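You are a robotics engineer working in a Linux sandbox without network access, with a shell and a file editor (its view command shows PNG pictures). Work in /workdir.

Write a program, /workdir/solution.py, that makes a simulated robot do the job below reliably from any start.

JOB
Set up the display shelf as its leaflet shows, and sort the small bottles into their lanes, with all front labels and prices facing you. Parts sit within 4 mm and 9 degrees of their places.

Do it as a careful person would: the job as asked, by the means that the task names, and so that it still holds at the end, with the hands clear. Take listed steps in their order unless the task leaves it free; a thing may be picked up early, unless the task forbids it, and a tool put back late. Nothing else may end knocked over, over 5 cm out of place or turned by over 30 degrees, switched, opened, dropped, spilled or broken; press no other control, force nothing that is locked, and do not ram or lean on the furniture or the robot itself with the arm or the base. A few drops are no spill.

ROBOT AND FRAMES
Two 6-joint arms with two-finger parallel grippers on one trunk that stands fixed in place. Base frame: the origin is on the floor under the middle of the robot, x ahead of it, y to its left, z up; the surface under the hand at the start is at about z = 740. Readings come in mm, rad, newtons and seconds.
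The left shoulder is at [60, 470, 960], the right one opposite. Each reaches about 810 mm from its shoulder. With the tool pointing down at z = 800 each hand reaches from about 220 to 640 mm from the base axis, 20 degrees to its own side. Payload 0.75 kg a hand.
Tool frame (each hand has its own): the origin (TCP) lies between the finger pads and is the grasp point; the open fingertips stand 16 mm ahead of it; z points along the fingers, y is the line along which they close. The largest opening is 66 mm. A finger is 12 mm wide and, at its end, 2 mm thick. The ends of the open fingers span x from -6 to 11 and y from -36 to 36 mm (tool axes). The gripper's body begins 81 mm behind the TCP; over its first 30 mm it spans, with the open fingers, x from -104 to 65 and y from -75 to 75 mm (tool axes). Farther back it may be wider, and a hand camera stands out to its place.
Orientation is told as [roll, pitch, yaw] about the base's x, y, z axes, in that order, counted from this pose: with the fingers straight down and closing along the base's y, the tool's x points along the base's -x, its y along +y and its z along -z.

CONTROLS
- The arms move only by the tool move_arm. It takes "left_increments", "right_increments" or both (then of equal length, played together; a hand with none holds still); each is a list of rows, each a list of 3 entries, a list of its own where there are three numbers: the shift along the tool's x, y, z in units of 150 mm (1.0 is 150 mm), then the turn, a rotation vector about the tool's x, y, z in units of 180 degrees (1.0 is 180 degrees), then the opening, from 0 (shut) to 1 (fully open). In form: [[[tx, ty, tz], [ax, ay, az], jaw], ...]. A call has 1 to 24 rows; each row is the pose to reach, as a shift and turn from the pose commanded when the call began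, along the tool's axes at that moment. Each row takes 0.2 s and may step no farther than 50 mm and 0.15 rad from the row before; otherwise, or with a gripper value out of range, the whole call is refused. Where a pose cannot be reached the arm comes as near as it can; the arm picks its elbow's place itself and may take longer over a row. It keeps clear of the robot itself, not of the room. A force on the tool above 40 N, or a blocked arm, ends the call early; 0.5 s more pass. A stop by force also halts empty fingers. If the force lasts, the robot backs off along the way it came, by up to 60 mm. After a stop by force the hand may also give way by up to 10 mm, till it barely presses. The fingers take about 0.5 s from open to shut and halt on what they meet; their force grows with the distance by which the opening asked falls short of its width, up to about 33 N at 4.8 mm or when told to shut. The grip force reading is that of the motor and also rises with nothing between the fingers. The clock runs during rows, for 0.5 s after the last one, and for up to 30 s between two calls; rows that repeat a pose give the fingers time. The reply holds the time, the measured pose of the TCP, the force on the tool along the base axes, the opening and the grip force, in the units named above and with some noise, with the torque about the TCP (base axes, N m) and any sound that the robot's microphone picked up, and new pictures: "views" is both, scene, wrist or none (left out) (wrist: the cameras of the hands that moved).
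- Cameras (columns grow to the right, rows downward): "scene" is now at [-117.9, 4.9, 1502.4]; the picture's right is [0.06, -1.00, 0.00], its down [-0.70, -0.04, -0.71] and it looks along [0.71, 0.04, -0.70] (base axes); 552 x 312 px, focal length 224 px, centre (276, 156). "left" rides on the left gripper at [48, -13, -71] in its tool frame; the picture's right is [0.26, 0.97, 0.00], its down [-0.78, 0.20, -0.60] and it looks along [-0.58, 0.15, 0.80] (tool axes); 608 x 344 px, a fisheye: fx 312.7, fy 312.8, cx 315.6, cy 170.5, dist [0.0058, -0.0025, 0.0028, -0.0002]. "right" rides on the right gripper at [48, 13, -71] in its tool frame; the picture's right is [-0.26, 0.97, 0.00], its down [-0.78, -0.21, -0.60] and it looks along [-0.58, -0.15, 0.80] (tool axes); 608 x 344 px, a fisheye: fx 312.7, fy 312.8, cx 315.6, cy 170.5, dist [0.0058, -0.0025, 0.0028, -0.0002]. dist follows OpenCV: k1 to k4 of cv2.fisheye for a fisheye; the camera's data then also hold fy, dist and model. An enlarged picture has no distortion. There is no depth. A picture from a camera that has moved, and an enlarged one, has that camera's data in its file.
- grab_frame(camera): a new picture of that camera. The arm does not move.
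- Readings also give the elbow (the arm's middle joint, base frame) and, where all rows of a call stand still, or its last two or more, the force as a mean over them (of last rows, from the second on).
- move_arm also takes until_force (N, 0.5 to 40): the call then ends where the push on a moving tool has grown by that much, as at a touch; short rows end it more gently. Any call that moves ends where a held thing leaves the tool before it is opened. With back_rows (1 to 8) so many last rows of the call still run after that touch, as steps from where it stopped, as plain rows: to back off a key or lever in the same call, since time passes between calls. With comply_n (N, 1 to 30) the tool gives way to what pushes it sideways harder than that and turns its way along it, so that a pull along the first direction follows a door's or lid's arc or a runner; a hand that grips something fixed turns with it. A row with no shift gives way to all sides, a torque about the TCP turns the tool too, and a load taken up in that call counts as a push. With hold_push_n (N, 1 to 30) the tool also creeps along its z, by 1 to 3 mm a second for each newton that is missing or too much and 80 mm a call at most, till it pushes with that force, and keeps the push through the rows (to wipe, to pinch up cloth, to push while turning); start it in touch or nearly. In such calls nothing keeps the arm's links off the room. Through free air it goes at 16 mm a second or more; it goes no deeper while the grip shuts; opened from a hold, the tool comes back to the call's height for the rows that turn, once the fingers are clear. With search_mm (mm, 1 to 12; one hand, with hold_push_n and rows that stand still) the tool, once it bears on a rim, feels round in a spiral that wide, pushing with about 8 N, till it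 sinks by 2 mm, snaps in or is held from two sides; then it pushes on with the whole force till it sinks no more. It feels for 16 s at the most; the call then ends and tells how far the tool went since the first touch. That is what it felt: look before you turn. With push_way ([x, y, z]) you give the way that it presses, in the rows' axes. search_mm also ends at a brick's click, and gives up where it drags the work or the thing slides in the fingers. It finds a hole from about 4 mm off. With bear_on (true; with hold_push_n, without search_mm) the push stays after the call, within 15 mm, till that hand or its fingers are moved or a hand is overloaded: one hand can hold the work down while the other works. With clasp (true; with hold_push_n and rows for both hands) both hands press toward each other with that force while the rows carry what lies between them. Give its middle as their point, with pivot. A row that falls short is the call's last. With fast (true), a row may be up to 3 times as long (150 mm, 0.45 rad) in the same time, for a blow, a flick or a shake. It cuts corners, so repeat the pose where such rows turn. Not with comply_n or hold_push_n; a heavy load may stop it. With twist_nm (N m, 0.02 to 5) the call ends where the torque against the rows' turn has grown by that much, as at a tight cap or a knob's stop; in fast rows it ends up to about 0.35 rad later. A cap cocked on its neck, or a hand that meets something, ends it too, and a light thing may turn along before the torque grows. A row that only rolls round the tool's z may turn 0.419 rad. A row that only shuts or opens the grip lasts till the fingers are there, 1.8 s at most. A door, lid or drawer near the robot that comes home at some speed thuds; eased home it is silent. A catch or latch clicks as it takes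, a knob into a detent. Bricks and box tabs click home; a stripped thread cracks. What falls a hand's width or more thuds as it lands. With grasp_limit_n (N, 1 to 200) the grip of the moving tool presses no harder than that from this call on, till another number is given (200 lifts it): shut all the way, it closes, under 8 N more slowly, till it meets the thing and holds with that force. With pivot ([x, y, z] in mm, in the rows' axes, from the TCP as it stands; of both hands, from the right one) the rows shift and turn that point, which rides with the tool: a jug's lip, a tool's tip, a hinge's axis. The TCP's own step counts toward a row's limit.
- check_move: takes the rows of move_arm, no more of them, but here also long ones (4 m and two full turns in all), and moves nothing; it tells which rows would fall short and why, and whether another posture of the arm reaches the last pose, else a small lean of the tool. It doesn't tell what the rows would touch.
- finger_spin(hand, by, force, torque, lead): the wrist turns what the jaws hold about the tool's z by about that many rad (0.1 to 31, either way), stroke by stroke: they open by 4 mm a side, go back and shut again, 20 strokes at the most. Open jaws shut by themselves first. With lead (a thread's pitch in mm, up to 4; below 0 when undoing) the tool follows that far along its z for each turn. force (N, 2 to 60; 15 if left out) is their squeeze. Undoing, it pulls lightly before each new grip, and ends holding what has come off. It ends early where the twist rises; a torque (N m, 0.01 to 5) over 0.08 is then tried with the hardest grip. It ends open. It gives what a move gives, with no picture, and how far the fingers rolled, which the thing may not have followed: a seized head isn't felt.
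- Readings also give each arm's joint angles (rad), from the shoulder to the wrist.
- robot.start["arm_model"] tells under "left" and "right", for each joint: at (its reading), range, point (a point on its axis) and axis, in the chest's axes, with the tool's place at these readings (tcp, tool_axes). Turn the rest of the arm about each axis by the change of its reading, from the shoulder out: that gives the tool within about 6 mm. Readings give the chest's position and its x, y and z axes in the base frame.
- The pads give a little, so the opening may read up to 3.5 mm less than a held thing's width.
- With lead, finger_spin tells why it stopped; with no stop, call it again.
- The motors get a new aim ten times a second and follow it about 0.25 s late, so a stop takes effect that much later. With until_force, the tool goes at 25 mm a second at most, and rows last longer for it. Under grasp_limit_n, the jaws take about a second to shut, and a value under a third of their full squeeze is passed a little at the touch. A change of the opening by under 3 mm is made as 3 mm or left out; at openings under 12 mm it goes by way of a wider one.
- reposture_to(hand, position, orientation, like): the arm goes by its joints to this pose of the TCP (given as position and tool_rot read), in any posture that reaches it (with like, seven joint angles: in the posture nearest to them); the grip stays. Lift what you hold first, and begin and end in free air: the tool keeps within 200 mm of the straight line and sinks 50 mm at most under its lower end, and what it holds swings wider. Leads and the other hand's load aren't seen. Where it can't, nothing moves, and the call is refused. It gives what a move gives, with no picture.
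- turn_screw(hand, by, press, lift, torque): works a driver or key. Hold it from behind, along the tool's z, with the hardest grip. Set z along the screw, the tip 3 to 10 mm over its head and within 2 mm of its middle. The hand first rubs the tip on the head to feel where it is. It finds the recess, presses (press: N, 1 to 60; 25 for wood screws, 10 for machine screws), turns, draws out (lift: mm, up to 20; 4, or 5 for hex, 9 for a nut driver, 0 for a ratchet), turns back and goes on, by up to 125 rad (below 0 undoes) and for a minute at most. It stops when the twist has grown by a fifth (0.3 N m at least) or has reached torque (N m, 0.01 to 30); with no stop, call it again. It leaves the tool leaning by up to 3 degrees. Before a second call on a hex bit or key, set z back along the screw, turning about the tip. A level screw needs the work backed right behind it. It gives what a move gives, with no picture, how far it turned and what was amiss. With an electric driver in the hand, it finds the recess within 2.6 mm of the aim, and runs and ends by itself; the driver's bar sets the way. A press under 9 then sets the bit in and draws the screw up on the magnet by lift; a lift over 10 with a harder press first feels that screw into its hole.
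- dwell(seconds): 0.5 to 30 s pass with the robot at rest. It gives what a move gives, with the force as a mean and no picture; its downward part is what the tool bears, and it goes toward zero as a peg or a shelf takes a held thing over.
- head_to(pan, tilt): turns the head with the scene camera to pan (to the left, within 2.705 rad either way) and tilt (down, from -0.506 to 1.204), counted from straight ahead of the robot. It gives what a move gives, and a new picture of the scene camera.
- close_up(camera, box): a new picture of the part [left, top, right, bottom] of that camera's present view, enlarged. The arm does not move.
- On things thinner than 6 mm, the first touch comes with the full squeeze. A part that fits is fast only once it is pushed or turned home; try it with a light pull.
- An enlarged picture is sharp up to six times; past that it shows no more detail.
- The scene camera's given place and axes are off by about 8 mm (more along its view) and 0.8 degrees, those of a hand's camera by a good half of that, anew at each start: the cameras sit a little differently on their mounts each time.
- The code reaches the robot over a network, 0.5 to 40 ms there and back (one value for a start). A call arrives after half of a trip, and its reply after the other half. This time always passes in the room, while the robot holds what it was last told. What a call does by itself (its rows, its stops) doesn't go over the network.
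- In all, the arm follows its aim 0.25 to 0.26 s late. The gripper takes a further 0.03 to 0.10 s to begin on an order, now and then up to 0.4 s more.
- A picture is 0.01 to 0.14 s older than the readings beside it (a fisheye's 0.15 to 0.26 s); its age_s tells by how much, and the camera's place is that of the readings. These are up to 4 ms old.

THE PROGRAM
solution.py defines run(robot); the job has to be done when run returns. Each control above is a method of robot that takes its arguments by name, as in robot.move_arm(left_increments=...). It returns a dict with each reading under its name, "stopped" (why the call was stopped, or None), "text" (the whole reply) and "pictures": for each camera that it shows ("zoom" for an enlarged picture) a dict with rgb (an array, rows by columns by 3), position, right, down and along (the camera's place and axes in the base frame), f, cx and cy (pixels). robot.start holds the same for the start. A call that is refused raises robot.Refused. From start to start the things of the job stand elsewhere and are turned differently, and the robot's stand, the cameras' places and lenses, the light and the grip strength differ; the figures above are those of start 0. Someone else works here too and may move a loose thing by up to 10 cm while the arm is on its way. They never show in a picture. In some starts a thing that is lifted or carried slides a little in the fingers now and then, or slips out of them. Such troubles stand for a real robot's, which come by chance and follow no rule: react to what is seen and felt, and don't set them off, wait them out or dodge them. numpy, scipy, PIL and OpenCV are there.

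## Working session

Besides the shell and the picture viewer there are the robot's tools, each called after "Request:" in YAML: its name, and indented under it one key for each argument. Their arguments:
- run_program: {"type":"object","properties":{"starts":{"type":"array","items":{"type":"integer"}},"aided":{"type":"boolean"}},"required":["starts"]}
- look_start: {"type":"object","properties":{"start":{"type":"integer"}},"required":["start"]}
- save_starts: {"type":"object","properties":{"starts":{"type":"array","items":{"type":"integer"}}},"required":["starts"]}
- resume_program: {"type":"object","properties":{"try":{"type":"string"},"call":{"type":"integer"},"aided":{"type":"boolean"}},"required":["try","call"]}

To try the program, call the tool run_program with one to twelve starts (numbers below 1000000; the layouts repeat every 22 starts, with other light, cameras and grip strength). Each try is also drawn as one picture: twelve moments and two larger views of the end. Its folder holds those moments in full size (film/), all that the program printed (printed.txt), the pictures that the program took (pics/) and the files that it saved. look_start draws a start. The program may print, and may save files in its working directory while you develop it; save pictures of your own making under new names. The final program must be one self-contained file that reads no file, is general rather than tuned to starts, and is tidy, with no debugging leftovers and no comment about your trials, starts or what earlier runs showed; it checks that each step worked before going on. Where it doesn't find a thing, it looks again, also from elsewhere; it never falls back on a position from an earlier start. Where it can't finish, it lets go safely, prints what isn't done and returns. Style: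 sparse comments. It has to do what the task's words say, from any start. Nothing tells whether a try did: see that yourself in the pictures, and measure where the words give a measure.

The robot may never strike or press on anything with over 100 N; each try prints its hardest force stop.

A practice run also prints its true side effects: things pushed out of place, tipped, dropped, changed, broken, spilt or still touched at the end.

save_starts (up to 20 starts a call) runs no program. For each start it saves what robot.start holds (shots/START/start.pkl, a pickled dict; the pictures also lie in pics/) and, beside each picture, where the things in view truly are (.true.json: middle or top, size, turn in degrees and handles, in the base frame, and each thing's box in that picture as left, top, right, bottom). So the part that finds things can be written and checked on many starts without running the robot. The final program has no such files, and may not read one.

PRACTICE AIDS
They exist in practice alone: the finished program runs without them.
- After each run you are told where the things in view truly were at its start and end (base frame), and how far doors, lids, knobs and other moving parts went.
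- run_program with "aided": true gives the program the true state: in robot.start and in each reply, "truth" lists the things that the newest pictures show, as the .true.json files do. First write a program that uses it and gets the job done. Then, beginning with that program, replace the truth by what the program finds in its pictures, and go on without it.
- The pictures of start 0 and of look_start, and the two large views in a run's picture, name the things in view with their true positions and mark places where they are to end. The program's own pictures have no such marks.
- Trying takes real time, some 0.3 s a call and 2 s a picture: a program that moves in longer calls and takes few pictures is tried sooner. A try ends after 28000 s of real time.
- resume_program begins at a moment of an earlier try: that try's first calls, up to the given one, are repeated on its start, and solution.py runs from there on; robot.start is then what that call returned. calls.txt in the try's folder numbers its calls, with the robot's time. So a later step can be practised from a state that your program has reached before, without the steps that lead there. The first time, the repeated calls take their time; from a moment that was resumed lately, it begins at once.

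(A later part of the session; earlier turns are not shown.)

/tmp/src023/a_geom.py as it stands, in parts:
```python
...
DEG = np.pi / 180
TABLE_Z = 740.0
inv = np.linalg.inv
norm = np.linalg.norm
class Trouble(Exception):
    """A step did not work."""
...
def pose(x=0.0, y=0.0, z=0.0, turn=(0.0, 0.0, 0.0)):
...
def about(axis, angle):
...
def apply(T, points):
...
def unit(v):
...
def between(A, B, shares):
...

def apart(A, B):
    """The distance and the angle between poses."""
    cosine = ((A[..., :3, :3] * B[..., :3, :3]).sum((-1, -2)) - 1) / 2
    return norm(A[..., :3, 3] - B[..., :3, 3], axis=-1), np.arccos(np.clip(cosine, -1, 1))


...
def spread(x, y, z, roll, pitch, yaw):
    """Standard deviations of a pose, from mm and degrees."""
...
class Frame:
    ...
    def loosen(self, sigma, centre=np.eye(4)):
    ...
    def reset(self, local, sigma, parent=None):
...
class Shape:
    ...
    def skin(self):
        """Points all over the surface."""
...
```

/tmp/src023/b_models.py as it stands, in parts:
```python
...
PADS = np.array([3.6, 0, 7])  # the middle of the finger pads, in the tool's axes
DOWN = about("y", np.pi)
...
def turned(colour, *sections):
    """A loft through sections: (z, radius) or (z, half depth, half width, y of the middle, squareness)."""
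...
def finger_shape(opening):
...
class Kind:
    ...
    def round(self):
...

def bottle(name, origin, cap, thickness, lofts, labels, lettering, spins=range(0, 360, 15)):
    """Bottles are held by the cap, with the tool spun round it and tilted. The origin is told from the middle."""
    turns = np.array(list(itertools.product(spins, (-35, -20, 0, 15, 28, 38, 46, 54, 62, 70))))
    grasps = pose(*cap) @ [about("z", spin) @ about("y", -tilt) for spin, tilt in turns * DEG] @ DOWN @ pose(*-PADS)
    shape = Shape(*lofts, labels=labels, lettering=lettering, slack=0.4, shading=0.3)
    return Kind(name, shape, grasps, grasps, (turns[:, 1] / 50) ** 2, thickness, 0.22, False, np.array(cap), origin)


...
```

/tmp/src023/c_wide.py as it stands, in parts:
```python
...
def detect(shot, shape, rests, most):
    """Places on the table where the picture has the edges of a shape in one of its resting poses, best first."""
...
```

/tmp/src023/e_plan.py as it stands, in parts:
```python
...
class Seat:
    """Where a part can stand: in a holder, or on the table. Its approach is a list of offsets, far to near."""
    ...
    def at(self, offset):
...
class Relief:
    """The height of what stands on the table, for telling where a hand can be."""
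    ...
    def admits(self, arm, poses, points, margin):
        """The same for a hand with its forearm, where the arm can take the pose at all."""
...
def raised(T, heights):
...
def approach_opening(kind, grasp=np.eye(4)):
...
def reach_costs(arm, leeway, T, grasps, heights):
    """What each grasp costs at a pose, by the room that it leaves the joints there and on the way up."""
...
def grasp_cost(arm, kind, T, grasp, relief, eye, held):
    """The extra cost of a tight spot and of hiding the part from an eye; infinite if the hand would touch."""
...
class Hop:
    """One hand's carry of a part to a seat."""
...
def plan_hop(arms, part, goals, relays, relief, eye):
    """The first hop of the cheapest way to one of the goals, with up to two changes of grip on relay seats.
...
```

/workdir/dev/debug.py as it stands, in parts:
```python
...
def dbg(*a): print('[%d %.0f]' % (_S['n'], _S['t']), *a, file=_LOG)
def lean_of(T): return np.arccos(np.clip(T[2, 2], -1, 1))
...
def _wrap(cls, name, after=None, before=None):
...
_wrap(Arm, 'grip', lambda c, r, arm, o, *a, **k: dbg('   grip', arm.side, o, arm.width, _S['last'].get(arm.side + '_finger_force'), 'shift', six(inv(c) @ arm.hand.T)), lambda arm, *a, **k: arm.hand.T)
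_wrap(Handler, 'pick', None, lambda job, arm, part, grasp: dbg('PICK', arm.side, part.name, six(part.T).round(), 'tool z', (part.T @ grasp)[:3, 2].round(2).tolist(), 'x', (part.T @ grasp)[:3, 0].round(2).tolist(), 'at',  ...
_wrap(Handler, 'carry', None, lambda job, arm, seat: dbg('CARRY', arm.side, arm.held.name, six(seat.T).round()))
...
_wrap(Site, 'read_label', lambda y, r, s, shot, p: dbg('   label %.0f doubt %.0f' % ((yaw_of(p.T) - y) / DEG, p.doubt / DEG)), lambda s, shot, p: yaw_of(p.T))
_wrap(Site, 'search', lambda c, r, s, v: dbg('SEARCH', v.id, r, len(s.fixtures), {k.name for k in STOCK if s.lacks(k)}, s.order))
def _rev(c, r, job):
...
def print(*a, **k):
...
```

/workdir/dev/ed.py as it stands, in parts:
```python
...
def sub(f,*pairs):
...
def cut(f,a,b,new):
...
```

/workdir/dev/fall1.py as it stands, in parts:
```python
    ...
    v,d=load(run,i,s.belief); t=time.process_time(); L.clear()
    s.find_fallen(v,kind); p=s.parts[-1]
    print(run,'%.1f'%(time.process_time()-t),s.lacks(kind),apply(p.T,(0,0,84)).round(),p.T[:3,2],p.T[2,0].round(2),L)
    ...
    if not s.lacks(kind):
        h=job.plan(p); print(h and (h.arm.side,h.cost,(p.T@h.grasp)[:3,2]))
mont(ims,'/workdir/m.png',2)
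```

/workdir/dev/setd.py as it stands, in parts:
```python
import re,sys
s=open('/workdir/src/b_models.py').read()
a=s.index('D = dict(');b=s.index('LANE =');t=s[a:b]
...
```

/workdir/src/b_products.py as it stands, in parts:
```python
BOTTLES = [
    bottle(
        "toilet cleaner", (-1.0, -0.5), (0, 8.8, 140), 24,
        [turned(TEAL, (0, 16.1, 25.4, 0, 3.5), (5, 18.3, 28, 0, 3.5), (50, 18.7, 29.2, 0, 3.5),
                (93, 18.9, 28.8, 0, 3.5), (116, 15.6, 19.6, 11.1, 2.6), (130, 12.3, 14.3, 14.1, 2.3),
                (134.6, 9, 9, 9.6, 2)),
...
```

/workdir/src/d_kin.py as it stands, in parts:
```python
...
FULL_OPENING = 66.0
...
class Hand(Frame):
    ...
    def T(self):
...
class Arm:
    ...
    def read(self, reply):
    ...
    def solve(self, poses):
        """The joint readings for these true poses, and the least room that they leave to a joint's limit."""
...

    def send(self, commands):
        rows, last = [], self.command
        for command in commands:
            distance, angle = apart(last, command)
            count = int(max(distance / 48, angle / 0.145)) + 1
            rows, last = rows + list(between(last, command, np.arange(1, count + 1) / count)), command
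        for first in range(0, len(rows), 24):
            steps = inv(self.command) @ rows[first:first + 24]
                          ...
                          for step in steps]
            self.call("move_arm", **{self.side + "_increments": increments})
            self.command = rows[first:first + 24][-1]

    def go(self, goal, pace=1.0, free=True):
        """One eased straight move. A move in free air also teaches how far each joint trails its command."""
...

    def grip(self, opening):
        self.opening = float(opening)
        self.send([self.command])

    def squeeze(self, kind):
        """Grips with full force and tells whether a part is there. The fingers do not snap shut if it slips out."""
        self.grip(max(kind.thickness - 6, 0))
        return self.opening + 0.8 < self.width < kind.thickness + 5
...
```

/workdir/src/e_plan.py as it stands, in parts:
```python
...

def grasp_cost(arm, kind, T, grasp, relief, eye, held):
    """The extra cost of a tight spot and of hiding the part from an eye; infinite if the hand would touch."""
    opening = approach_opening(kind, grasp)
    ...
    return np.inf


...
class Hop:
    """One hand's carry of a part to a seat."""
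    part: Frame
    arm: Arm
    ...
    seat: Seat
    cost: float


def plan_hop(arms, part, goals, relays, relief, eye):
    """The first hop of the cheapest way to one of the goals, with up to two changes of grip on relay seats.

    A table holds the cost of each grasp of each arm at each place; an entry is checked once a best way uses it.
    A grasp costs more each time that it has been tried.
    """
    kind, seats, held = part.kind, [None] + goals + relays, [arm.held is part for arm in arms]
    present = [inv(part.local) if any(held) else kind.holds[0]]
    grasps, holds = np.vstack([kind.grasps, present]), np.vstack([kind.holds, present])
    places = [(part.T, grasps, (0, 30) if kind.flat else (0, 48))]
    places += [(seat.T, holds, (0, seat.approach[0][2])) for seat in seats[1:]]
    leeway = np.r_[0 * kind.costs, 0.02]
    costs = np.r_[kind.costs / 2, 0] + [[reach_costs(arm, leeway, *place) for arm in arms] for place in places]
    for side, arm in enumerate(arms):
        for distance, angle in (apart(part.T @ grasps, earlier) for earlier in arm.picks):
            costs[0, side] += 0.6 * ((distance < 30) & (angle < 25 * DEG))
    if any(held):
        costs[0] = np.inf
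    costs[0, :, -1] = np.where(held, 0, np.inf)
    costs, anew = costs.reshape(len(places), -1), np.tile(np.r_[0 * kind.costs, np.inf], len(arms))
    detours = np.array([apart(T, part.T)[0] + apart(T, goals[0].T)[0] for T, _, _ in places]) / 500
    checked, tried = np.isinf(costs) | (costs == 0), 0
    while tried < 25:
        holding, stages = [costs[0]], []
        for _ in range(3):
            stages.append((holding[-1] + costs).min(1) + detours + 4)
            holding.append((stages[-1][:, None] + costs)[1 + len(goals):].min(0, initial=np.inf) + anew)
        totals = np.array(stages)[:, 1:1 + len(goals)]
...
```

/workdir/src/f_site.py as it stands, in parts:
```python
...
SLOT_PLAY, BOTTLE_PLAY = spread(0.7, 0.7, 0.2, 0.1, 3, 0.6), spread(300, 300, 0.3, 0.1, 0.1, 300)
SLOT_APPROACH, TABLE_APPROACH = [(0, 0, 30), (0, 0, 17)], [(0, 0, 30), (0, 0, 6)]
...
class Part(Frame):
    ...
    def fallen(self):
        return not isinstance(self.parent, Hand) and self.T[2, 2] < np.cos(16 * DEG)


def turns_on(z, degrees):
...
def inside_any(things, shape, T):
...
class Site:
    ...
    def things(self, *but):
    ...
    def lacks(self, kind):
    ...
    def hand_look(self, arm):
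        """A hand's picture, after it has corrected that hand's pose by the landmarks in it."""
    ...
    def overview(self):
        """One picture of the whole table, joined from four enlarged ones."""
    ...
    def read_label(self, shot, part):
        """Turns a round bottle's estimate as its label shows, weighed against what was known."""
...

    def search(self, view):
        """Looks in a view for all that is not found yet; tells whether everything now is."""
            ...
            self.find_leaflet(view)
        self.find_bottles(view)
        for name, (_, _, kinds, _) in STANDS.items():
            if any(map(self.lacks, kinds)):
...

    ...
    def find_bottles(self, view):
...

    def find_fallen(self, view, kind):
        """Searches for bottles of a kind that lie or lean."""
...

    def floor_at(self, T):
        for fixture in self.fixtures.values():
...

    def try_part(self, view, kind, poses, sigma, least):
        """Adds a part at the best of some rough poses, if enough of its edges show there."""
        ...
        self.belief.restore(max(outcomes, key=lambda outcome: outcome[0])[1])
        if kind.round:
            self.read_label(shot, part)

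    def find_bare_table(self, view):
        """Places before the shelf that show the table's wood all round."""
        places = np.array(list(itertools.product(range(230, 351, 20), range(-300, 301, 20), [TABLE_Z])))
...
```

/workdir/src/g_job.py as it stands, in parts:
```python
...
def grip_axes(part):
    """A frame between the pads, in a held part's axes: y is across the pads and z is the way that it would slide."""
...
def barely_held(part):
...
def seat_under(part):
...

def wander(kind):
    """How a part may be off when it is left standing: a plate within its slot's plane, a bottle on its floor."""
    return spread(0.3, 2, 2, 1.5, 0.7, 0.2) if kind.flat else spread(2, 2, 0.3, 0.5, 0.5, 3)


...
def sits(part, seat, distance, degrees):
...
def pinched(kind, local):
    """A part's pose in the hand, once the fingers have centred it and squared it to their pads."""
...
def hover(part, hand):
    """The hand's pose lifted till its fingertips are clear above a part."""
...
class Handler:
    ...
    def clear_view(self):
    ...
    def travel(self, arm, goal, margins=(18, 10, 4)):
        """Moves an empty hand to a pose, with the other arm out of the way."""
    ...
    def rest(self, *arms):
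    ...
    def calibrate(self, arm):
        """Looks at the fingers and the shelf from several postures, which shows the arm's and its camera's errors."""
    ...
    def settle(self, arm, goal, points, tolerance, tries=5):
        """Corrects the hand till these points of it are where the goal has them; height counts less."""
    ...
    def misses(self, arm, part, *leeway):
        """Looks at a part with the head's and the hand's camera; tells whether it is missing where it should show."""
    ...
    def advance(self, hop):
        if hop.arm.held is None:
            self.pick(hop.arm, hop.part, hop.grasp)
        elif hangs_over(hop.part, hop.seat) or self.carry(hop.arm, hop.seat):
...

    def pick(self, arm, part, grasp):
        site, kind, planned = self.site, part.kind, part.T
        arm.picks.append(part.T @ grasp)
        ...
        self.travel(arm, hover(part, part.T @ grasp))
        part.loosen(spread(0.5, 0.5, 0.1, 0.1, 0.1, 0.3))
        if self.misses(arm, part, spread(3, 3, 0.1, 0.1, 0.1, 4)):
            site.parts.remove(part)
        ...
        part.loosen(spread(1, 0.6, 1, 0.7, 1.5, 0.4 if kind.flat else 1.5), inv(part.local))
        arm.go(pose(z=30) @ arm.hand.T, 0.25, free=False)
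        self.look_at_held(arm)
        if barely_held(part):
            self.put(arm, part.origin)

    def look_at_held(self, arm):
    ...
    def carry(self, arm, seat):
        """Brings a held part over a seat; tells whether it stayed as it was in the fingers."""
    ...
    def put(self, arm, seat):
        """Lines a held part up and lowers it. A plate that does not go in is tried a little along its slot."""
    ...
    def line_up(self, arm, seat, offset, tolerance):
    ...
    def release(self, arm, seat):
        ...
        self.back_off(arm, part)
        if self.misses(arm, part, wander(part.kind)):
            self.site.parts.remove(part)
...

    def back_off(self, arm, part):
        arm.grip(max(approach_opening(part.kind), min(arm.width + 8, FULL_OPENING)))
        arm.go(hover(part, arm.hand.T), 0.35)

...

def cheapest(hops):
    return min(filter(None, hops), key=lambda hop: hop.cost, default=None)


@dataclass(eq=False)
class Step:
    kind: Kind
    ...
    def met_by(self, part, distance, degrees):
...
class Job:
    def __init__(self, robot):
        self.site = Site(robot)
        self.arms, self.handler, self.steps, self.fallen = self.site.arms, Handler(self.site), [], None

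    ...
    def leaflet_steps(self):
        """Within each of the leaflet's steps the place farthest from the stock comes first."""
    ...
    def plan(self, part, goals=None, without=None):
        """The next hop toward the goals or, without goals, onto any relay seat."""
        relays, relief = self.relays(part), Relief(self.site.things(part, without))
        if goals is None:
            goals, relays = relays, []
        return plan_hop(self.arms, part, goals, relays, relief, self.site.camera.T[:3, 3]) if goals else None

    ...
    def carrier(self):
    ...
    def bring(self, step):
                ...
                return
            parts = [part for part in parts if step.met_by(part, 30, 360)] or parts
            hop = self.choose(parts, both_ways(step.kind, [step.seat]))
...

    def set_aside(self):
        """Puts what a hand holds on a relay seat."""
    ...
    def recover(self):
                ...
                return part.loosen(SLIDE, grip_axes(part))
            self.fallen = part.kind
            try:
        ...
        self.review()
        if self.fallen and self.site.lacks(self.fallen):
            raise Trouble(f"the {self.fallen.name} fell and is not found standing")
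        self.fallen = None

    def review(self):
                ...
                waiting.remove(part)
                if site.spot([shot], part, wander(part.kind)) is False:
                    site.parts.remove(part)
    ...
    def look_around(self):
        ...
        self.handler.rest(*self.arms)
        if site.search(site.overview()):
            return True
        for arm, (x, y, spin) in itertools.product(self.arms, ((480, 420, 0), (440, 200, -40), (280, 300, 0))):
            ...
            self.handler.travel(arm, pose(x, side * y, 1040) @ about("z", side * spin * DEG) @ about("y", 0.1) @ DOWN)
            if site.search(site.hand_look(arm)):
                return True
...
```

View /workdir/m.png

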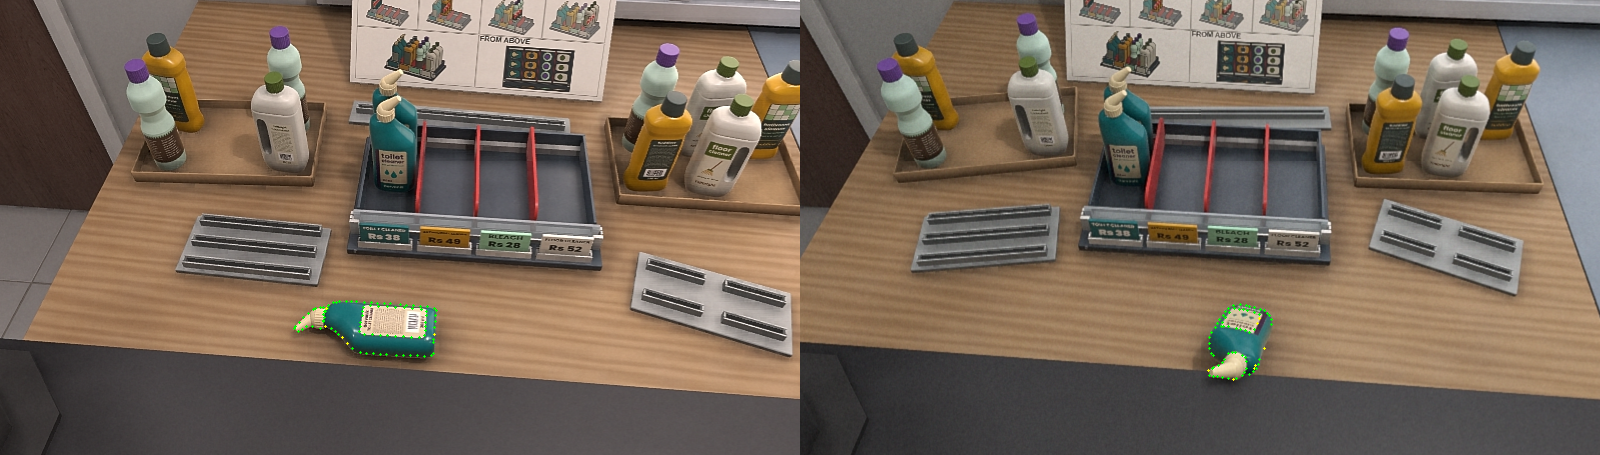

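```bash
cd /workdir; cat > dev/exp_pivot.py <<'EOF'

def tip_over(job, part, heading):
    """dev: brings a bottle to a relay and tips it."""
    h = job.handler
    seats = [Seat(None, pose(285, 0, TABLE_Z) @ about("z", heading + a), TABLE_APPROACH, BOTTLE_PLAY) for a in (0, np.pi)]
    while not job.carrier():
        h.advance(job.plan(part, seats))
    arm = job.carrier(); hop = job.plan(part, seats)
    h.carry(arm, hop.seat); h.line_up(arm, hop.seat, np.array([0, 0, 12.]), 2)
    for a in (17, -17):
        goal = hop.seat.at((0, 0, 12)) @ about("y", a * DEG) @ inv(part.local)
        if arm.solve(goal[None])[1][0] > 0: break
    arm.go(goal, 0.4); arm.held = None; arm.grip(66); arm.go(pose(z=80) @ arm.hand.T, 0.5)
    job.site.parts.remove(part); h.rest(arm)
def tr(part):
    c = apply(part.T, (0, 0, 84)); ts = [t for t in _S['truth'] if part.name.split()[0] in t['name'] and 'bottle' in t['name']]
    t = min(ts, key=lambda t: norm(c - t['centre']), default=None)
    return t and (t['centre'], t.get('tilt'), 'est', c.round(), (lean_of(part.T) / DEG).round())
def _jobrun(job):
    h, site = job.handler, job.site
    h.clear_view(); site.search(site.overview())
    for arm in job.arms: h.calibrate(arm)
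    job.steps = job.leaflet_steps()
    for kind in (BOTTLES[0], BOTTLES[3]):
        part = min((p for p in site.parts if p.kind is kind), key=lambda p: p.T[0, 3])
        home = seat_under(part)
        tip_over(job, part, np.pi / 2)
        site.find_fallen(site.overview(), kind)
        if site.lacks(kind): print('not found'); return
        part = site.parts[-1]; print('found', tr(part))
        axis = part.T[:3, 2]; best = None
        for arm, flip, tilt in itertools.product(job.arms, (0, np.pi), range(-45, 46, 15)):
            hand = pose(*apply(part.T, kind.cap)) @ about("z", np.arctan2(axis[1], axis[0])) @ about("y", tilt * DEG) @ about("z", flip) @ DOWN @ pose(*-PADS)
            g = inv(part.T) @ hand
            c = reach_costs(arm, 0, part.T, g[None], (0, 150))[0] + grasp_cost(arm, kind, part.T, g, Relief(site.things(part)), site.camera.T[:3, 3], False) + ((tilt - 20) / 50) ** 2
            if best is None or c < best[0]: best = c, arm, g, tilt
        c, arm, g, tilt = best; print('grasp', c, arm.side, tilt)
        part.loosen(spread(3, 3, 3, 2, 2, 2), pose(z=84))
        arm.opening = approach_opening(kind)
        h.travel(arm, hover(part, part.T @ g)); print(h.misses(arm, part, spread(3, 3, 3, 2, 2, 2), pose(z=84)), tr(part))
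        h.settle(arm, hover(part, part.T @ g), (0, 0, 10), 3.0); h.settle(arm, part.T @ g, (0, 0, 10), 1.5)
        print('squeeze', arm.squeeze(kind), arm.width)
        arm.held = part; part.origin = home; part.reset(pinched(kind, inv(arm.hand.T) @ part.T), spread(1, 1, 1, 1, 1, 1), arm.hand)
        def look(tag):
            part.loosen(spread(1, .1, 1, .1, 8, .1), grip_axes(part))
            m = h.misses(arm, part, spread(1, .1, 3, .1, 12, .1), grip_axes(part)); print(tag, m, tr(part), arm.width, apply(inv(part.local), PADS).round())
        look('gripped')
        for dz in (30, 40):
            arm.go(pose(z=dz) @ arm.hand.T, 0.25, free=False); look('up')
        arm.robot.dwell(seconds=8); look('dwell')
        arm.go(pose(*-axis[:2] * 60, 85) @ arm.hand.T, 0.25, free=False); look('up')
        for n in (20, 12, 8, 5):
            r = arm.robot.move_arm(**{arm.side + '_increments': [[[0, 0, 0], [0, 0, 0], arm.opening / 66]] * 6}, grasp_limit_n=n); arm.read(r); look('limit %d F %s' % (n, r[arm.side + '_finger_force']))
            if lean_of(part.T) < 0.3: break
        arm.robot.move_arm(**{arm.side + '_increments': [[[0, 0, 0], [0, 0, 0], arm.opening / 66]] * 3}, grasp_limit_n=200); look('full')
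        for _ in range(6):
            if sits(part, home, 10, 360) and not job.carrier(): break
            hop = job.plan(part, [home.turned(a * DEG) for a in range(0, 360, 30)])
            if not hop: print('no hop'); return
            h.advance(hop)
Job.run = _jobrun
EOF
./build.sh dev/debug.py dev/exp_pivot.py; cat build.sh
```

```text
2122 solution.py
#!/bin/bash
# build.sh [extra files...]  -> solution.py
cd /workdir; cat src/[a-y]_*.py "$@" > solution.py; python3 -c "import ast;ast.parse(open('solution.py').read())"; wc -l solution.py
```

Request:
run_program:
  starts: [3,14]
  aided: true

```text
start 3: the program ran to its end; ended at 213 s after 123 calls; force stops 0; side effects: none; picture: runs/024_start3/film.png
truly, at the start (base frame, mm): lane divider middle [336.0, 259.0, 775.0], turned -92.0 degrees; lane divider middle [370.0, 258.0, 775.0], turned -92.0 degrees; lane divider middle [404.0, 256.0, 775.0], turned -92.0 degrees; front guard middle [637.0, -8.0, 768.0], turned -93.0 degrees; toilet cleaner ticket middle [349.0, -389.0, 771.0], turned -105.0 degrees; bathroom cleaner ticket middle [328.0, -284.0, 771.0], turned -105.0 degrees; bleach ticket middle [303.0, -377.0, 771.0], turned -105.0 degrees; floor cleaner ticket middle [374.0, -297.0, 771.0], turned -105.0 degrees; small bleach bottle middle [520.0, 421.0, 837.0], turned 53.0 degrees; small toilet cleaner bottle middle [523.0, 335.0, 829.0], turned -79.0 degrees; small floor cleaner bottle middle [527.0, 245.0, 829.0], turned 85.0 degrees; small bathroom cleaner bottle middle [598.0, 425.0, 829.0], turned -101.0 degrees; small toilet cleaner bottle middle [602.0, 336.0, 829.0], turned 108.0 degrees; small bleach bottle middle [605.0, 249.0, 837.0], turned -157.0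 degrees; small bathroom cleaner bottle middle [532.0, -282.0, 829.0], turned 96.0 degrees; small floor cleaner bottle middle [532.0, -370.0, 829.0], turned -100.0 degrees
truly, at the end (base frame, mm): lane divider middle [336.0, 259.0, 775.0], turned -92.0 degrees; lane divider middle [370.0, 258.0, 775.0], turned -92.0 degrees; lane divider middle [404.0, 256.0, 775.0], turned -92.0 degrees; front guard middle [637.0, -8.0, 768.0], turned -93.0 degrees; toilet cleaner ticket middle [349.0, -389.0, 771.0], turned -105.0 degrees; bathroom cleaner ticket middle [328.0, -284.0, 771.0], turned -105.0 degrees; bleach ticket middle [303.0, -377.0, 771.0], turned -105.0 degrees; floor cleaner ticket middle [374.0, -297.0, 771.0], turned -105.0 degrees; small bleach bottle middle [520.0, 421.0, 837.0], turned 53.0 degrees; small toilet cleaner bottle middle [282.0, 130.0, 760.0], turned 19.0 degrees; small floor cleaner bottle middle [528.0, 245.0, 829.0], turned 85.0 degrees; small bathroom cleaner bottle middle [598.0, 425.0, 829.0], turned -101.0 degrees; small toilet cleaner bottle middle [602.0, 336.0, 829.0], turned 108.0 degrees; small bleach bottle middle [605.0, 249.0, 837.0], turned -157.0 degrees; small bathroom cleaner bottle middle [532.0, -282.0, 829.0], turned 96.0 degrees; small floor cleaner bottle middle [532.0, -370.0, 829.0], turned -100.0 degrees
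found ([287.0, 104.0, 760.0], 90, 'est', array([284.,  98., 760.]), np.float64(92.0))
grasp 3.685709575996689 left 0
False ([287.0, 104.0, 760.0], 90, 'est', array([283.,  97., 762.]), np.float64(92.0))
squeeze True 21.8
gripped False ([287.0, 104.0, 760.0], 90, 'est', array([283.,  97., 762.]), np.float64(92.0)) 21.8 [  1.   9. 140.]
up False ([289.0, 101.0, 779.0], 75, 'est', array([286.,  95., 782.]), np.float64(78.0)) 21.8 [  1.   9. 140.]
Stopped: the left arm stopped: stopped in row 9 (left hand): the held thing left the tool; the commanded pose is now the measured one.
Stopped: the toilet cleaner is not seen in the fingers.
Not done: the divider right of lane 3, the divider right of lane 2, the divider right of lane 1, the front guard in its slot, the toilet cleaner ticke

start 14: the program ran to its end; ended at 241 s after 147 calls; force stops 0; side effects: none; picture: runs/024_start14/film.png
truly, at the start (base frame, mm): lane divider middle [351.0, 356.0, 775.0], turned -81.0 degrees; lane divider middle [384.0, 362.0, 775.0], turned -81.0 degrees; lane divider middle [418.0, 367.0, 775.0], turned -81.0 degrees; front guard middle [640.0, 60.0, 768.0], turned -86.0 degrees; toilet cleaner ticket middle [425.0, -313.0, 771.0], turned -108.0 degrees; bathroom cleaner ticket middle [410.0, -207.0, 771.0], turned -108.0 degrees; bleach ticket middle [379.0, -298.0, 771.0], turned -108.0 degrees; floor cleaner ticket middle [455.0, -222.0, 771.0], turned -108.0 degrees; small bleach bottle middle [523.0, 494.0, 837.0], turned 61.0 degrees; small toilet cleaner bottle middle [540.0, 409.0, 829.0], turned -71.0 degrees; small floor cleaner bottle middle [558.0, 321.0, 829.0], turned 93.0 degrees; small bathroom cleaner bottle middle [599.0, 509.0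, 829.0], turned -93.0 degrees; small toilet cleaner bottle middle [617.0, 422.0, 829.0], turned 116.0 degrees; small bleach bottle middle [634.0, 337.0, 837.0], turned -149.0 degrees; small bathroom cleaner bottle middle [555.0, -188.0, 829.0], turned 97.0 degrees; small floor cleaner bottle middle [557.0, -275.0, 829.0], turned -99.0 degrees
truly, at the end (base frame, mm): lane divider middle [346.0, 355.0, 775.0], turned -81.0 degrees; lane divider middle [384.0, 361.0, 775.0], turned -81.0 degrees; lane divider middle [418.0, 367.0, 775.0], turned -81.0 degrees; front guard middle [640.0, 60.0, 768.0], turned -86.0 degrees; toilet cleaner ticket middle [425.0, -313.0, 771.0], turned -108.0 degrees; bathroom cleaner ticket middle [410.0, -207.0, 771.0], turned -108.0 degrees; bleach ticket middle [379.0, -298.0, 771.0], turned -108.0 degrees; floor cleaner ticket middle [455.0, -222.0, 771.0], turned -108.0 degrees; small bleach bottle middle [523.0, 494.0, 837.0], turned 61.0 degrees; small toilet cleaner bottle middle [385.0, 213.0, 795.0], turned -167.0 degrees; small floor cleaner bottle middle [558.0, 321.0, 829.0], turned 93.0 degrees; small bathroom cleaner bottle middle [599.0, 509.0, 829.0], turned -93.0 degrees; small toilet cleaner bottle middle [617.0, 422.0, 829.0], turned 116.0 degrees; small bleach bottle middle [634.0, 337.0, 837.0], turned -149.0 degrees; small bathroom cleaner bottle middle [555.0, -188.0, 829.0], turned 97.0 degrees; small floor cleaner bottle middle [557.0, -275.0, 829.0], turned -99.0 degrees
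found ([289.0, 95.0, 760.0], 90, 'est', array([291., 104., 756.]), np.float64(91.0))
grasp 2.1767778586574797 left 0
False ([289.0, 95.0, 760.0], 90, 'est', array([287., 103., 761.]), np.float64(91.0))
squeeze True 22.1
gripped False ([290.0, 95.0, 760.0], 90, 'est', array([287., 103., 761.]), np.float64(90.0)) 22.1 [  0.   9. 140.]
up False ([294.0, 95.0, 777.0], 76, 'est', array([291., 102., 778.]), np.float64(76.0)) 22.1 [ -0.   9. 140.]
up False ([295.0, 98.0, 805.0], 64, 'est', array([293., 105., 806.]), np.float64(63.0)) 22.1 [ -1.   9. 141.]
dwell False ([297.0, 96.0, 808.0], 64, 'est', array([293., 103., 810.]), np.float64(64.0)) 22.1 [  2.   9. 141.]
up False ([295.0, 37.0, 893.0], 64, 'est', array([293.,  44., 894.]), np.float64(63.0)) 22.1 [  0.   9. 141.]
limit 20 F 20.2 False ([295.0, 37.0, 893.0], 64, 'est', array([293.,  44., 894.]), np.float64(63.0)) 22.1 [ -0.   9. 141.]
limit 12 F 12.1 True ([297.0, 58.0, 870.0], 37, 'est', array([292.,  44., 894.]), np.float64(63.0)) 22.8 [ -0.   9. 141.]
limit 8 F 6.9 True ([293.0, 87.0, 856.0], 11, 'est', array([292.,  43., 894.]), np.float64(63.0)) 22.8 [ -0.   9. 141.]
limit 5 F 7.3 True ([293.0, 87.0, 856.0], 11, 'est', array([292.,  43., 895.]), np.float64(63.0)) 22.8 [ -0.   9. 141.]
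full True ([294.0, 86.0, 856.0], 11, 'est', array([292.,  43., 895.]), np.float64(63.0)) 22.8 [ -0.   9. 141.]
Stopped: the toilet cleaner is not seen in the fingers.
Stopped: the toilet cleaner is not seen in the fingers.
Not done: the divider right of lane 3, the divider right of lane 2, the divider right of lane 1, the front guard in its slot, the toilet cleaner ticke
```

```bash
cd /workdir/dev; python3 - <<'EOF'
from ed import *
sub('src/a_geom.py','''def apart(A, B):''','''def upright(T):
    turn = unit(np.cross(T[:3, 2], (0, 0, 1))) * np.arccos(min(T[2, 2], 1))
    return pose(*T[:3, 3], turn=turn) @ pose(*-T[:3, 3]) @ T


def apart(A, B):''')
sub('src/b_models.py','''def bottle(name, origin''','''def cap_grasps(cap, turns):
    return pose(*cap) @ [about("z", spin * DEG) @ about("y", -tilt * DEG) for spin, tilt in turns] @ DOWN @ pose(*-PADS)


def bottle(name, origin''','''    grasps = pose(*cap) @ [about("z", spin) @ about("y", -tilt) for spin, tilt in turns * DEG] @ DOWN @ pose(*-PADS)
''','''    grasps = cap_grasps(cap, turns)
''')
sub('src/e_plan.py','''    """One hand's carry of a part to a seat."""''','''    """One hand's carry of a part to a seat, or its raising of a fallen bottle into a hold."""''',
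'''    cost: float

''','''    cost: float
    hold: np.ndarray = None


def swing(T, grasp, hold):
    """The stages of a fallen bottle on its way up round its foot: its poses, and the hand's on it."""
    shares = np.linspace(0, 1, 5)
    return between(T, pose(z=10) @ upright(T), shares), between(grasp, hold, shares)


def plan_raising(arms, part, relief, eye):
    """The cheapest grasp of a fallen bottle's cap that closes about level, so that it can turn between the pads."""
    kind, hops = part.kind, []
    for arm, spin, tilt in itertools.product(arms, range(0, 360, 15), range(-120, 121, 15)):
        grasp, *holds = cap_grasps(kind.cap, [(spin, angle) for angle in (tilt, -35, -20, 0, 20, 35, 50)])
        _, slant, down, _ = (part.T @ grasp)[2]
        for hold in holds if abs(slant) < 0.45 and down < -0.55 else []:
            hands = np.matmul(*swing(part.T, grasp, hold))
            q, room = arm.solve(np.vstack([hands, raised(hands[0], [60]), raised(hands[-1], [30])]))
            if (room.min() > 0.02 and np.abs(np.diff(q[:5], axis=0)).max() < 0.8
                    and relief.admits(arm, hands[1:], finger_shape(kind.thickness).skin, 4).all()):
                cost = 0.1 / room.min() + 6 * slant ** 2 + 0.5 * apart(grasp, hold)[1] + repeat_costs(arm, hands[0])
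                hops.append(Hop(part, arm, grasp, None, cost + grasp_cost(arm, kind, part.T, grasp, relief, eye), hold))
    return cheapest(hop for hop in hops if np.isfinite(hop.cost))


def cheapest(hops):
    return min(filter(None, hops), key=lambda hop: hop.cost, default=None)

''',
'''def grasp_cost(arm, kind, T, grasp, relief, eye, held):''','''def repeat_costs(arm, hands):
    """A grasp costs more each time that it has been tried."""
    gaps = [apart(hands, earlier) for earlier in arm.picks]
    return sum(0.6 * ((distance < 30) & (angle < 25 * DEG)) for distance, angle in gaps)


def grasp_cost(arm, kind, T, grasp, relief, eye, held=False):''',
'''    A grasp costs more each time that it has been tried.
    """''','''    """''',
'''        for distance, angle in (apart(part.T @ grasps, earlier) for earlier in arm.picks):
            costs[0, side] += 0.6 * ((distance < 30) & (angle < 25 * DEG))
''','''        costs[0, side] += repeat_costs(arm, part.T @ grasps)
''')
cut('src/f_site.py','    def find_fallen(','    def floor_at','''    def fallen_places(self, view):
        """The places that look most like a missing bottle that lies or leans."""
        places = []
        for kind in filter(self.lacks, BOTTLES):
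            shape = kind.shape
            leans = [about("y", lean * DEG) @ pose(z=-shape.high[2] / 2) for lean in np.linspace(-90, 90, 9) if lean]
            rests = [turn @ T for T in leans
                     for turn in turns_on(TABLE_Z - apply(T, shape.skin)[:, 2].min(), range(0, 360, 12))]
            places += [(kind, T) for _, T in detect(view, shape, rests, 200) if not inside_any(self.parts, shape, T)][:10]
        return places

    def find_fallen(self, view, places, least):
        for kind, T in places:
            if self.lacks(kind) and not inside_any(self.parts, kind.shape, T):
                poses = [T @ turn for turn in turns_on(0, (0,) if kind.round else range(0, 360, 90))]
                part = self.try_part(view, kind, poses, spread(9, 9, 9, 9, 9, 1 if kind.round else 20), least)
                if part and part.T[2, 2] > np.cos(4 * DEG):
                    self.parts.remove(part)

''')
sub('src/f_site.py','''    def search(self, view):''','''    def search(self, view, upset=False):''',
'''        self.find_bottles(view)
''','''        places = self.fallen_places(view) if upset else []
        self.find_fallen(view, places, 0.75)
        self.find_bottles(view)
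        self.find_fallen(view, places, 0.62)
''','''        if kind.round:
            self.read_label(shot, part)

    def find_bare''','''        if kind.round:
            self.read_label(shot, part)
        return part

    def find_bare''')
cut('src/g_job.py','def cheapest(hops):','@dataclass(eq=False)\nclass Step','')
sub('src/g_job.py','''def wander(kind):
    """How a part may be off when it is left standing: a plate within its slot's plane, a bottle on its floor."""
    return spread(0.3, 2, 2, 1.5, 0.7, 0.2) if kind.flat else spread(2, 2, 0.3, 0.5, 0.5, 3)''',
'''def wander(part):
    """How a part may be off when it is left alone: a plate within its slot's plane, a bottle on its floor."""
    if part.kind.flat:
        return spread(0.3, 2, 2, 1.5, 0.7, 0.2)
    return spread(3, 3, 3, 1.5, 1.5, 3) if part.fallen else spread(2, 2, 0.3, 0.5, 0.5, 3)''',
'''        if self.misses(arm, part, wander(part.kind)):''','''        if self.misses(arm, part, wander(part)):''',
'''part, wander(part.kind)) is False''','''part, wander(part)) is False''',
'''            self.pick(hop.arm, hop.part, hop.grasp)''','''            self.pick(hop.arm, hop.part, hop.grasp, hop.hold)''',
'''    def pick(self, arm, part, grasp):
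        site, kind, planned = self.site, part.kind, part.T''','''    def pick(self, arm, part, grasp, hold):
        site, kind, planned, fallen = self.site, part.kind, part.T, part.fallen''',
'''        part.loosen(spread(0.5, 0.5, 0.1, 0.1, 0.1, 0.3))
        if self.misses(arm, part, spread(3, 3, 0.1, 0.1, 0.1, 4)):''','''        part.loosen(wander(part) if fallen else spread(0.5, 0.5, 0.1, 0.1, 0.1, 0.3))
        if self.misses(arm, part, wander(part) if fallen else spread(3, 3, 0.1, 0.1, 0.1, 4)):''',
'''        arm.go(pose(z=30) @ arm.hand.T, 0.25, free=False)
        self.look_at_held(arm)
        if barely_held(part):
            self.put(arm, part.origin)
''','''        if fallen:
            self.swing_up(arm, hold)
        arm.go(pose(z=30) @ arm.hand.T, 0.25, free=False)
        self.look_at_held(arm)
        if barely_held(part):
            self.put(arm, part.origin)

    def swing_up(self, arm, hold):
        """Raises a fallen bottle in a grip so light that it turns upright between the pads."""
        part = arm.held
        poses, grasps = swing(part.T, inv(part.local), hold)
        part.origin = Seat(None, pose(z=self.site.floor_at(part.T) - part.T[2, 3]) @ upright(part.T),
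                           TABLE_APPROACH, BOTTLE_PLAY)
        arm.squeeze(part.kind, 8)
        for T, grasp in zip(poses[1:], grasps[1:]):
            part.local = inv(grasp)
            part.loosen(spread(1, 0.1, 1.5, 1, 5, 2), grip_axes(part))
            arm.go(T @ grasp, 0.3, free=False)
        arm.squeeze(part.kind)
''',
'''        relays, relief = self.relays(part), Relief(self.site.things(part, without))
        if goals is None:
            goals, relays = relays, []
        return plan_hop(self.arms, part, goals, relays, relief, self.site.camera.T[:3, 3]) if goals else None''',
'''        relays, relief, eye = self.relays(part), Relief(self.site.things(part, without)), self.site.camera.T[:3, 3]
        if part.fallen:
            return plan_raising(self.arms, part, relief, eye)
        if goals is None:
            goals, relays = relays, []
        return plan_hop(self.arms, part, goals, relays, relief, eye) if goals else None''',
'''if step.met_by(part, 30, 360)] or parts''','''if part.fallen or step.met_by(part, 30, 360)] or parts''',
'''        if site.search(site.overview()):
            return True''','''        if site.search(site.overview(), bool(self.steps)):
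            return True''','''            if site.search(site.hand_look(arm)):''','''            if site.search(site.hand_look(arm), bool(self.steps)):''',
'''self.steps, self.fallen = self''','''self.steps, self.dropped = self''','''            self.fallen = part.kind''','''            self.dropped = part.kind''',
'''        if self.fallen and self.site.lacks(self.fallen):
            raise Trouble(f"the {self.fallen.name} fell and is not found standing")
        self.fallen = None''','''        if self.dropped and self.site.lacks(self.dropped):
            raise Trouble(f"the {self.dropped.name} slipped out and is not to be found")
        self.dropped = None''')
sub('src/f_site.py','''        return not isinstance(self.parent, Hand) and self.T[2, 2] < np.cos(16 * DEG)''','''        return not isinstance(self.parent, Hand) and self.T[2, 2] < np.cos(16 * DEG)''')
sub('src/d_kin.py','''    def send(self, commands):''','''    def send(self, commands, **options):''',
'''**{self.side + "_increments": increments})''','''**{self.side + "_increments": increments}, **options)''',
'''    def grip(self, opening):
        self.opening = float(opening)
        self.send([self.command])

    def squeeze(self, kind):
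        """Grips with full force and tells whether a part is there. The fingers do not snap shut if it slips out."""
        self.grip(max(kind.thickness - 6, 0))''','''    def grip(self, opening, force=200):
        self.opening = float(opening)
        self.send([self.command], grasp_limit_n=force)

    def squeeze(self, kind, force=200):
        """Grips and tells whether a part is there. The fingers do not snap shut if it slips out."""
        self.grip(max(kind.thickness - 6, 0), force)''')
sub('dev/debug.py',"lambda job, arm, part, grasp: dbg('PICK'","lambda job, arm, part, grasp, hold: dbg('PICK' + ' FALLEN' * bool(part.fallen)","lambda c, r, s, v: dbg('SEARCH'","lambda c, r, s, v, *a: dbg('SEARCH'")
EOF
sed -i 's/s.find_fallen(v,kind); p=s.parts\[-1\]/s.find_fallen(v,s.fallen_places(v),.7); p=s.parts[-1]/; s/h=job.plan(p); print(h and (h.arm.side,h.cost,(p.T@h.grasp)\[:3,2\]))/t=time.process_time(); h=job.plan(p); print(h and (h.arm.side,h.cost,(p.T@h.grasp)[:3,2],h.hold[:3,2]),time.process_time()-t)/' fall1.py; python3 fall1.py 023_start223:10540:0 019_start168:10514:0
```

```text
023_start223 25.1 0 [269.  97. 759.] [ 0.01  1.   -0.04] 1.0 [88, 43, 56, 70]
('left', np.float64(2.438374696846048), array([-0.05, -0.3 , -0.95]), array([-0.,  0., -1.])) 0.8797195999999978
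019_start168 24.3 0 [225.   9. 809.] [-0.72  0.16  0.67] -0.74 [85, 37, 52, 57]
('right', np.float64(2.1205839393788644), array([-0.66,  0.12, -0.74]), array([ 0.34,  0.  , -0.94])) 1.80671684
```

```bash
cd /workdir/dev; python3 - <<'EOF'
from ed import *
sub('src/g_job.py','''        arm.grip(max(approach_opening(part.kind), min(arm.width + 8, FULL_OPENING)))
''','''        above = part.shape.skin[part.shape.skin[:, 2] > apply(inv(part.T) @ arm.hand.T, PADS)[2]]
        width = 2 * np.abs(apply(inv(arm.hand.T) @ part.T, above)[:, 1]).max(initial=arm.width / 2)
        arm.grip(np.clip(width + (8 if part.kind.flat else 14), approach_opening(part.kind), FULL_OPENING))
''')
EOF
cat > topple.py <<'EOF'

_steps = Job.leaflet_steps; _T = dict(n=0, rng=None)
def _few(job):
    _T['rng'] = np.random.default_rng(int(abs(job.site.camera.T[0, 3]) * 1000))
    return [s for s in _steps(job) if (PLATES if s.kind.flat else 'back' in s.place)]
Job.leaflet_steps = _few
_wrap(Job, 'do', None, lambda job, step: _T.update(n=0))
def _tip(c, r, h, arm, part, grasp, hold):
    rng = _T['rng']
    if arm.held is None or hold is not None or part.kind.flat or _T['n'] >= 1: return
    if rng.random() < RELAY and part.origin.T[2, 3] > TABLE_Z + 2:
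        job = _T['job']; job.set_aside(); return
    for a in rng.permutation((18, -18)):
        goal = pose(z=-12) @ part.T @ pose(z=60) @ about("y", a * DEG) @ pose(z=-60) @ inv(part.local)
        if arm.solve(goal[None])[1][0] > 0:
            _T['n'] += 1; dbg('PRINT Tr TIP', part.name, part.T[:3, 3].round())
            arm.go(goal, 0.4, free=False); arm.grip(66); arm.robot.dwell(seconds=1.5)
            raise Trouble('tipped')
_wrap(Handler, 'pick', _tip); _wrap(Job, 'run', None, lambda job: _T.update(job=job))
PLATES, RELAY = False, 0.7
EOF
cd ..; ./build.sh dev/debug.py dev/topple.py
```

```text
2149 solution.py
```

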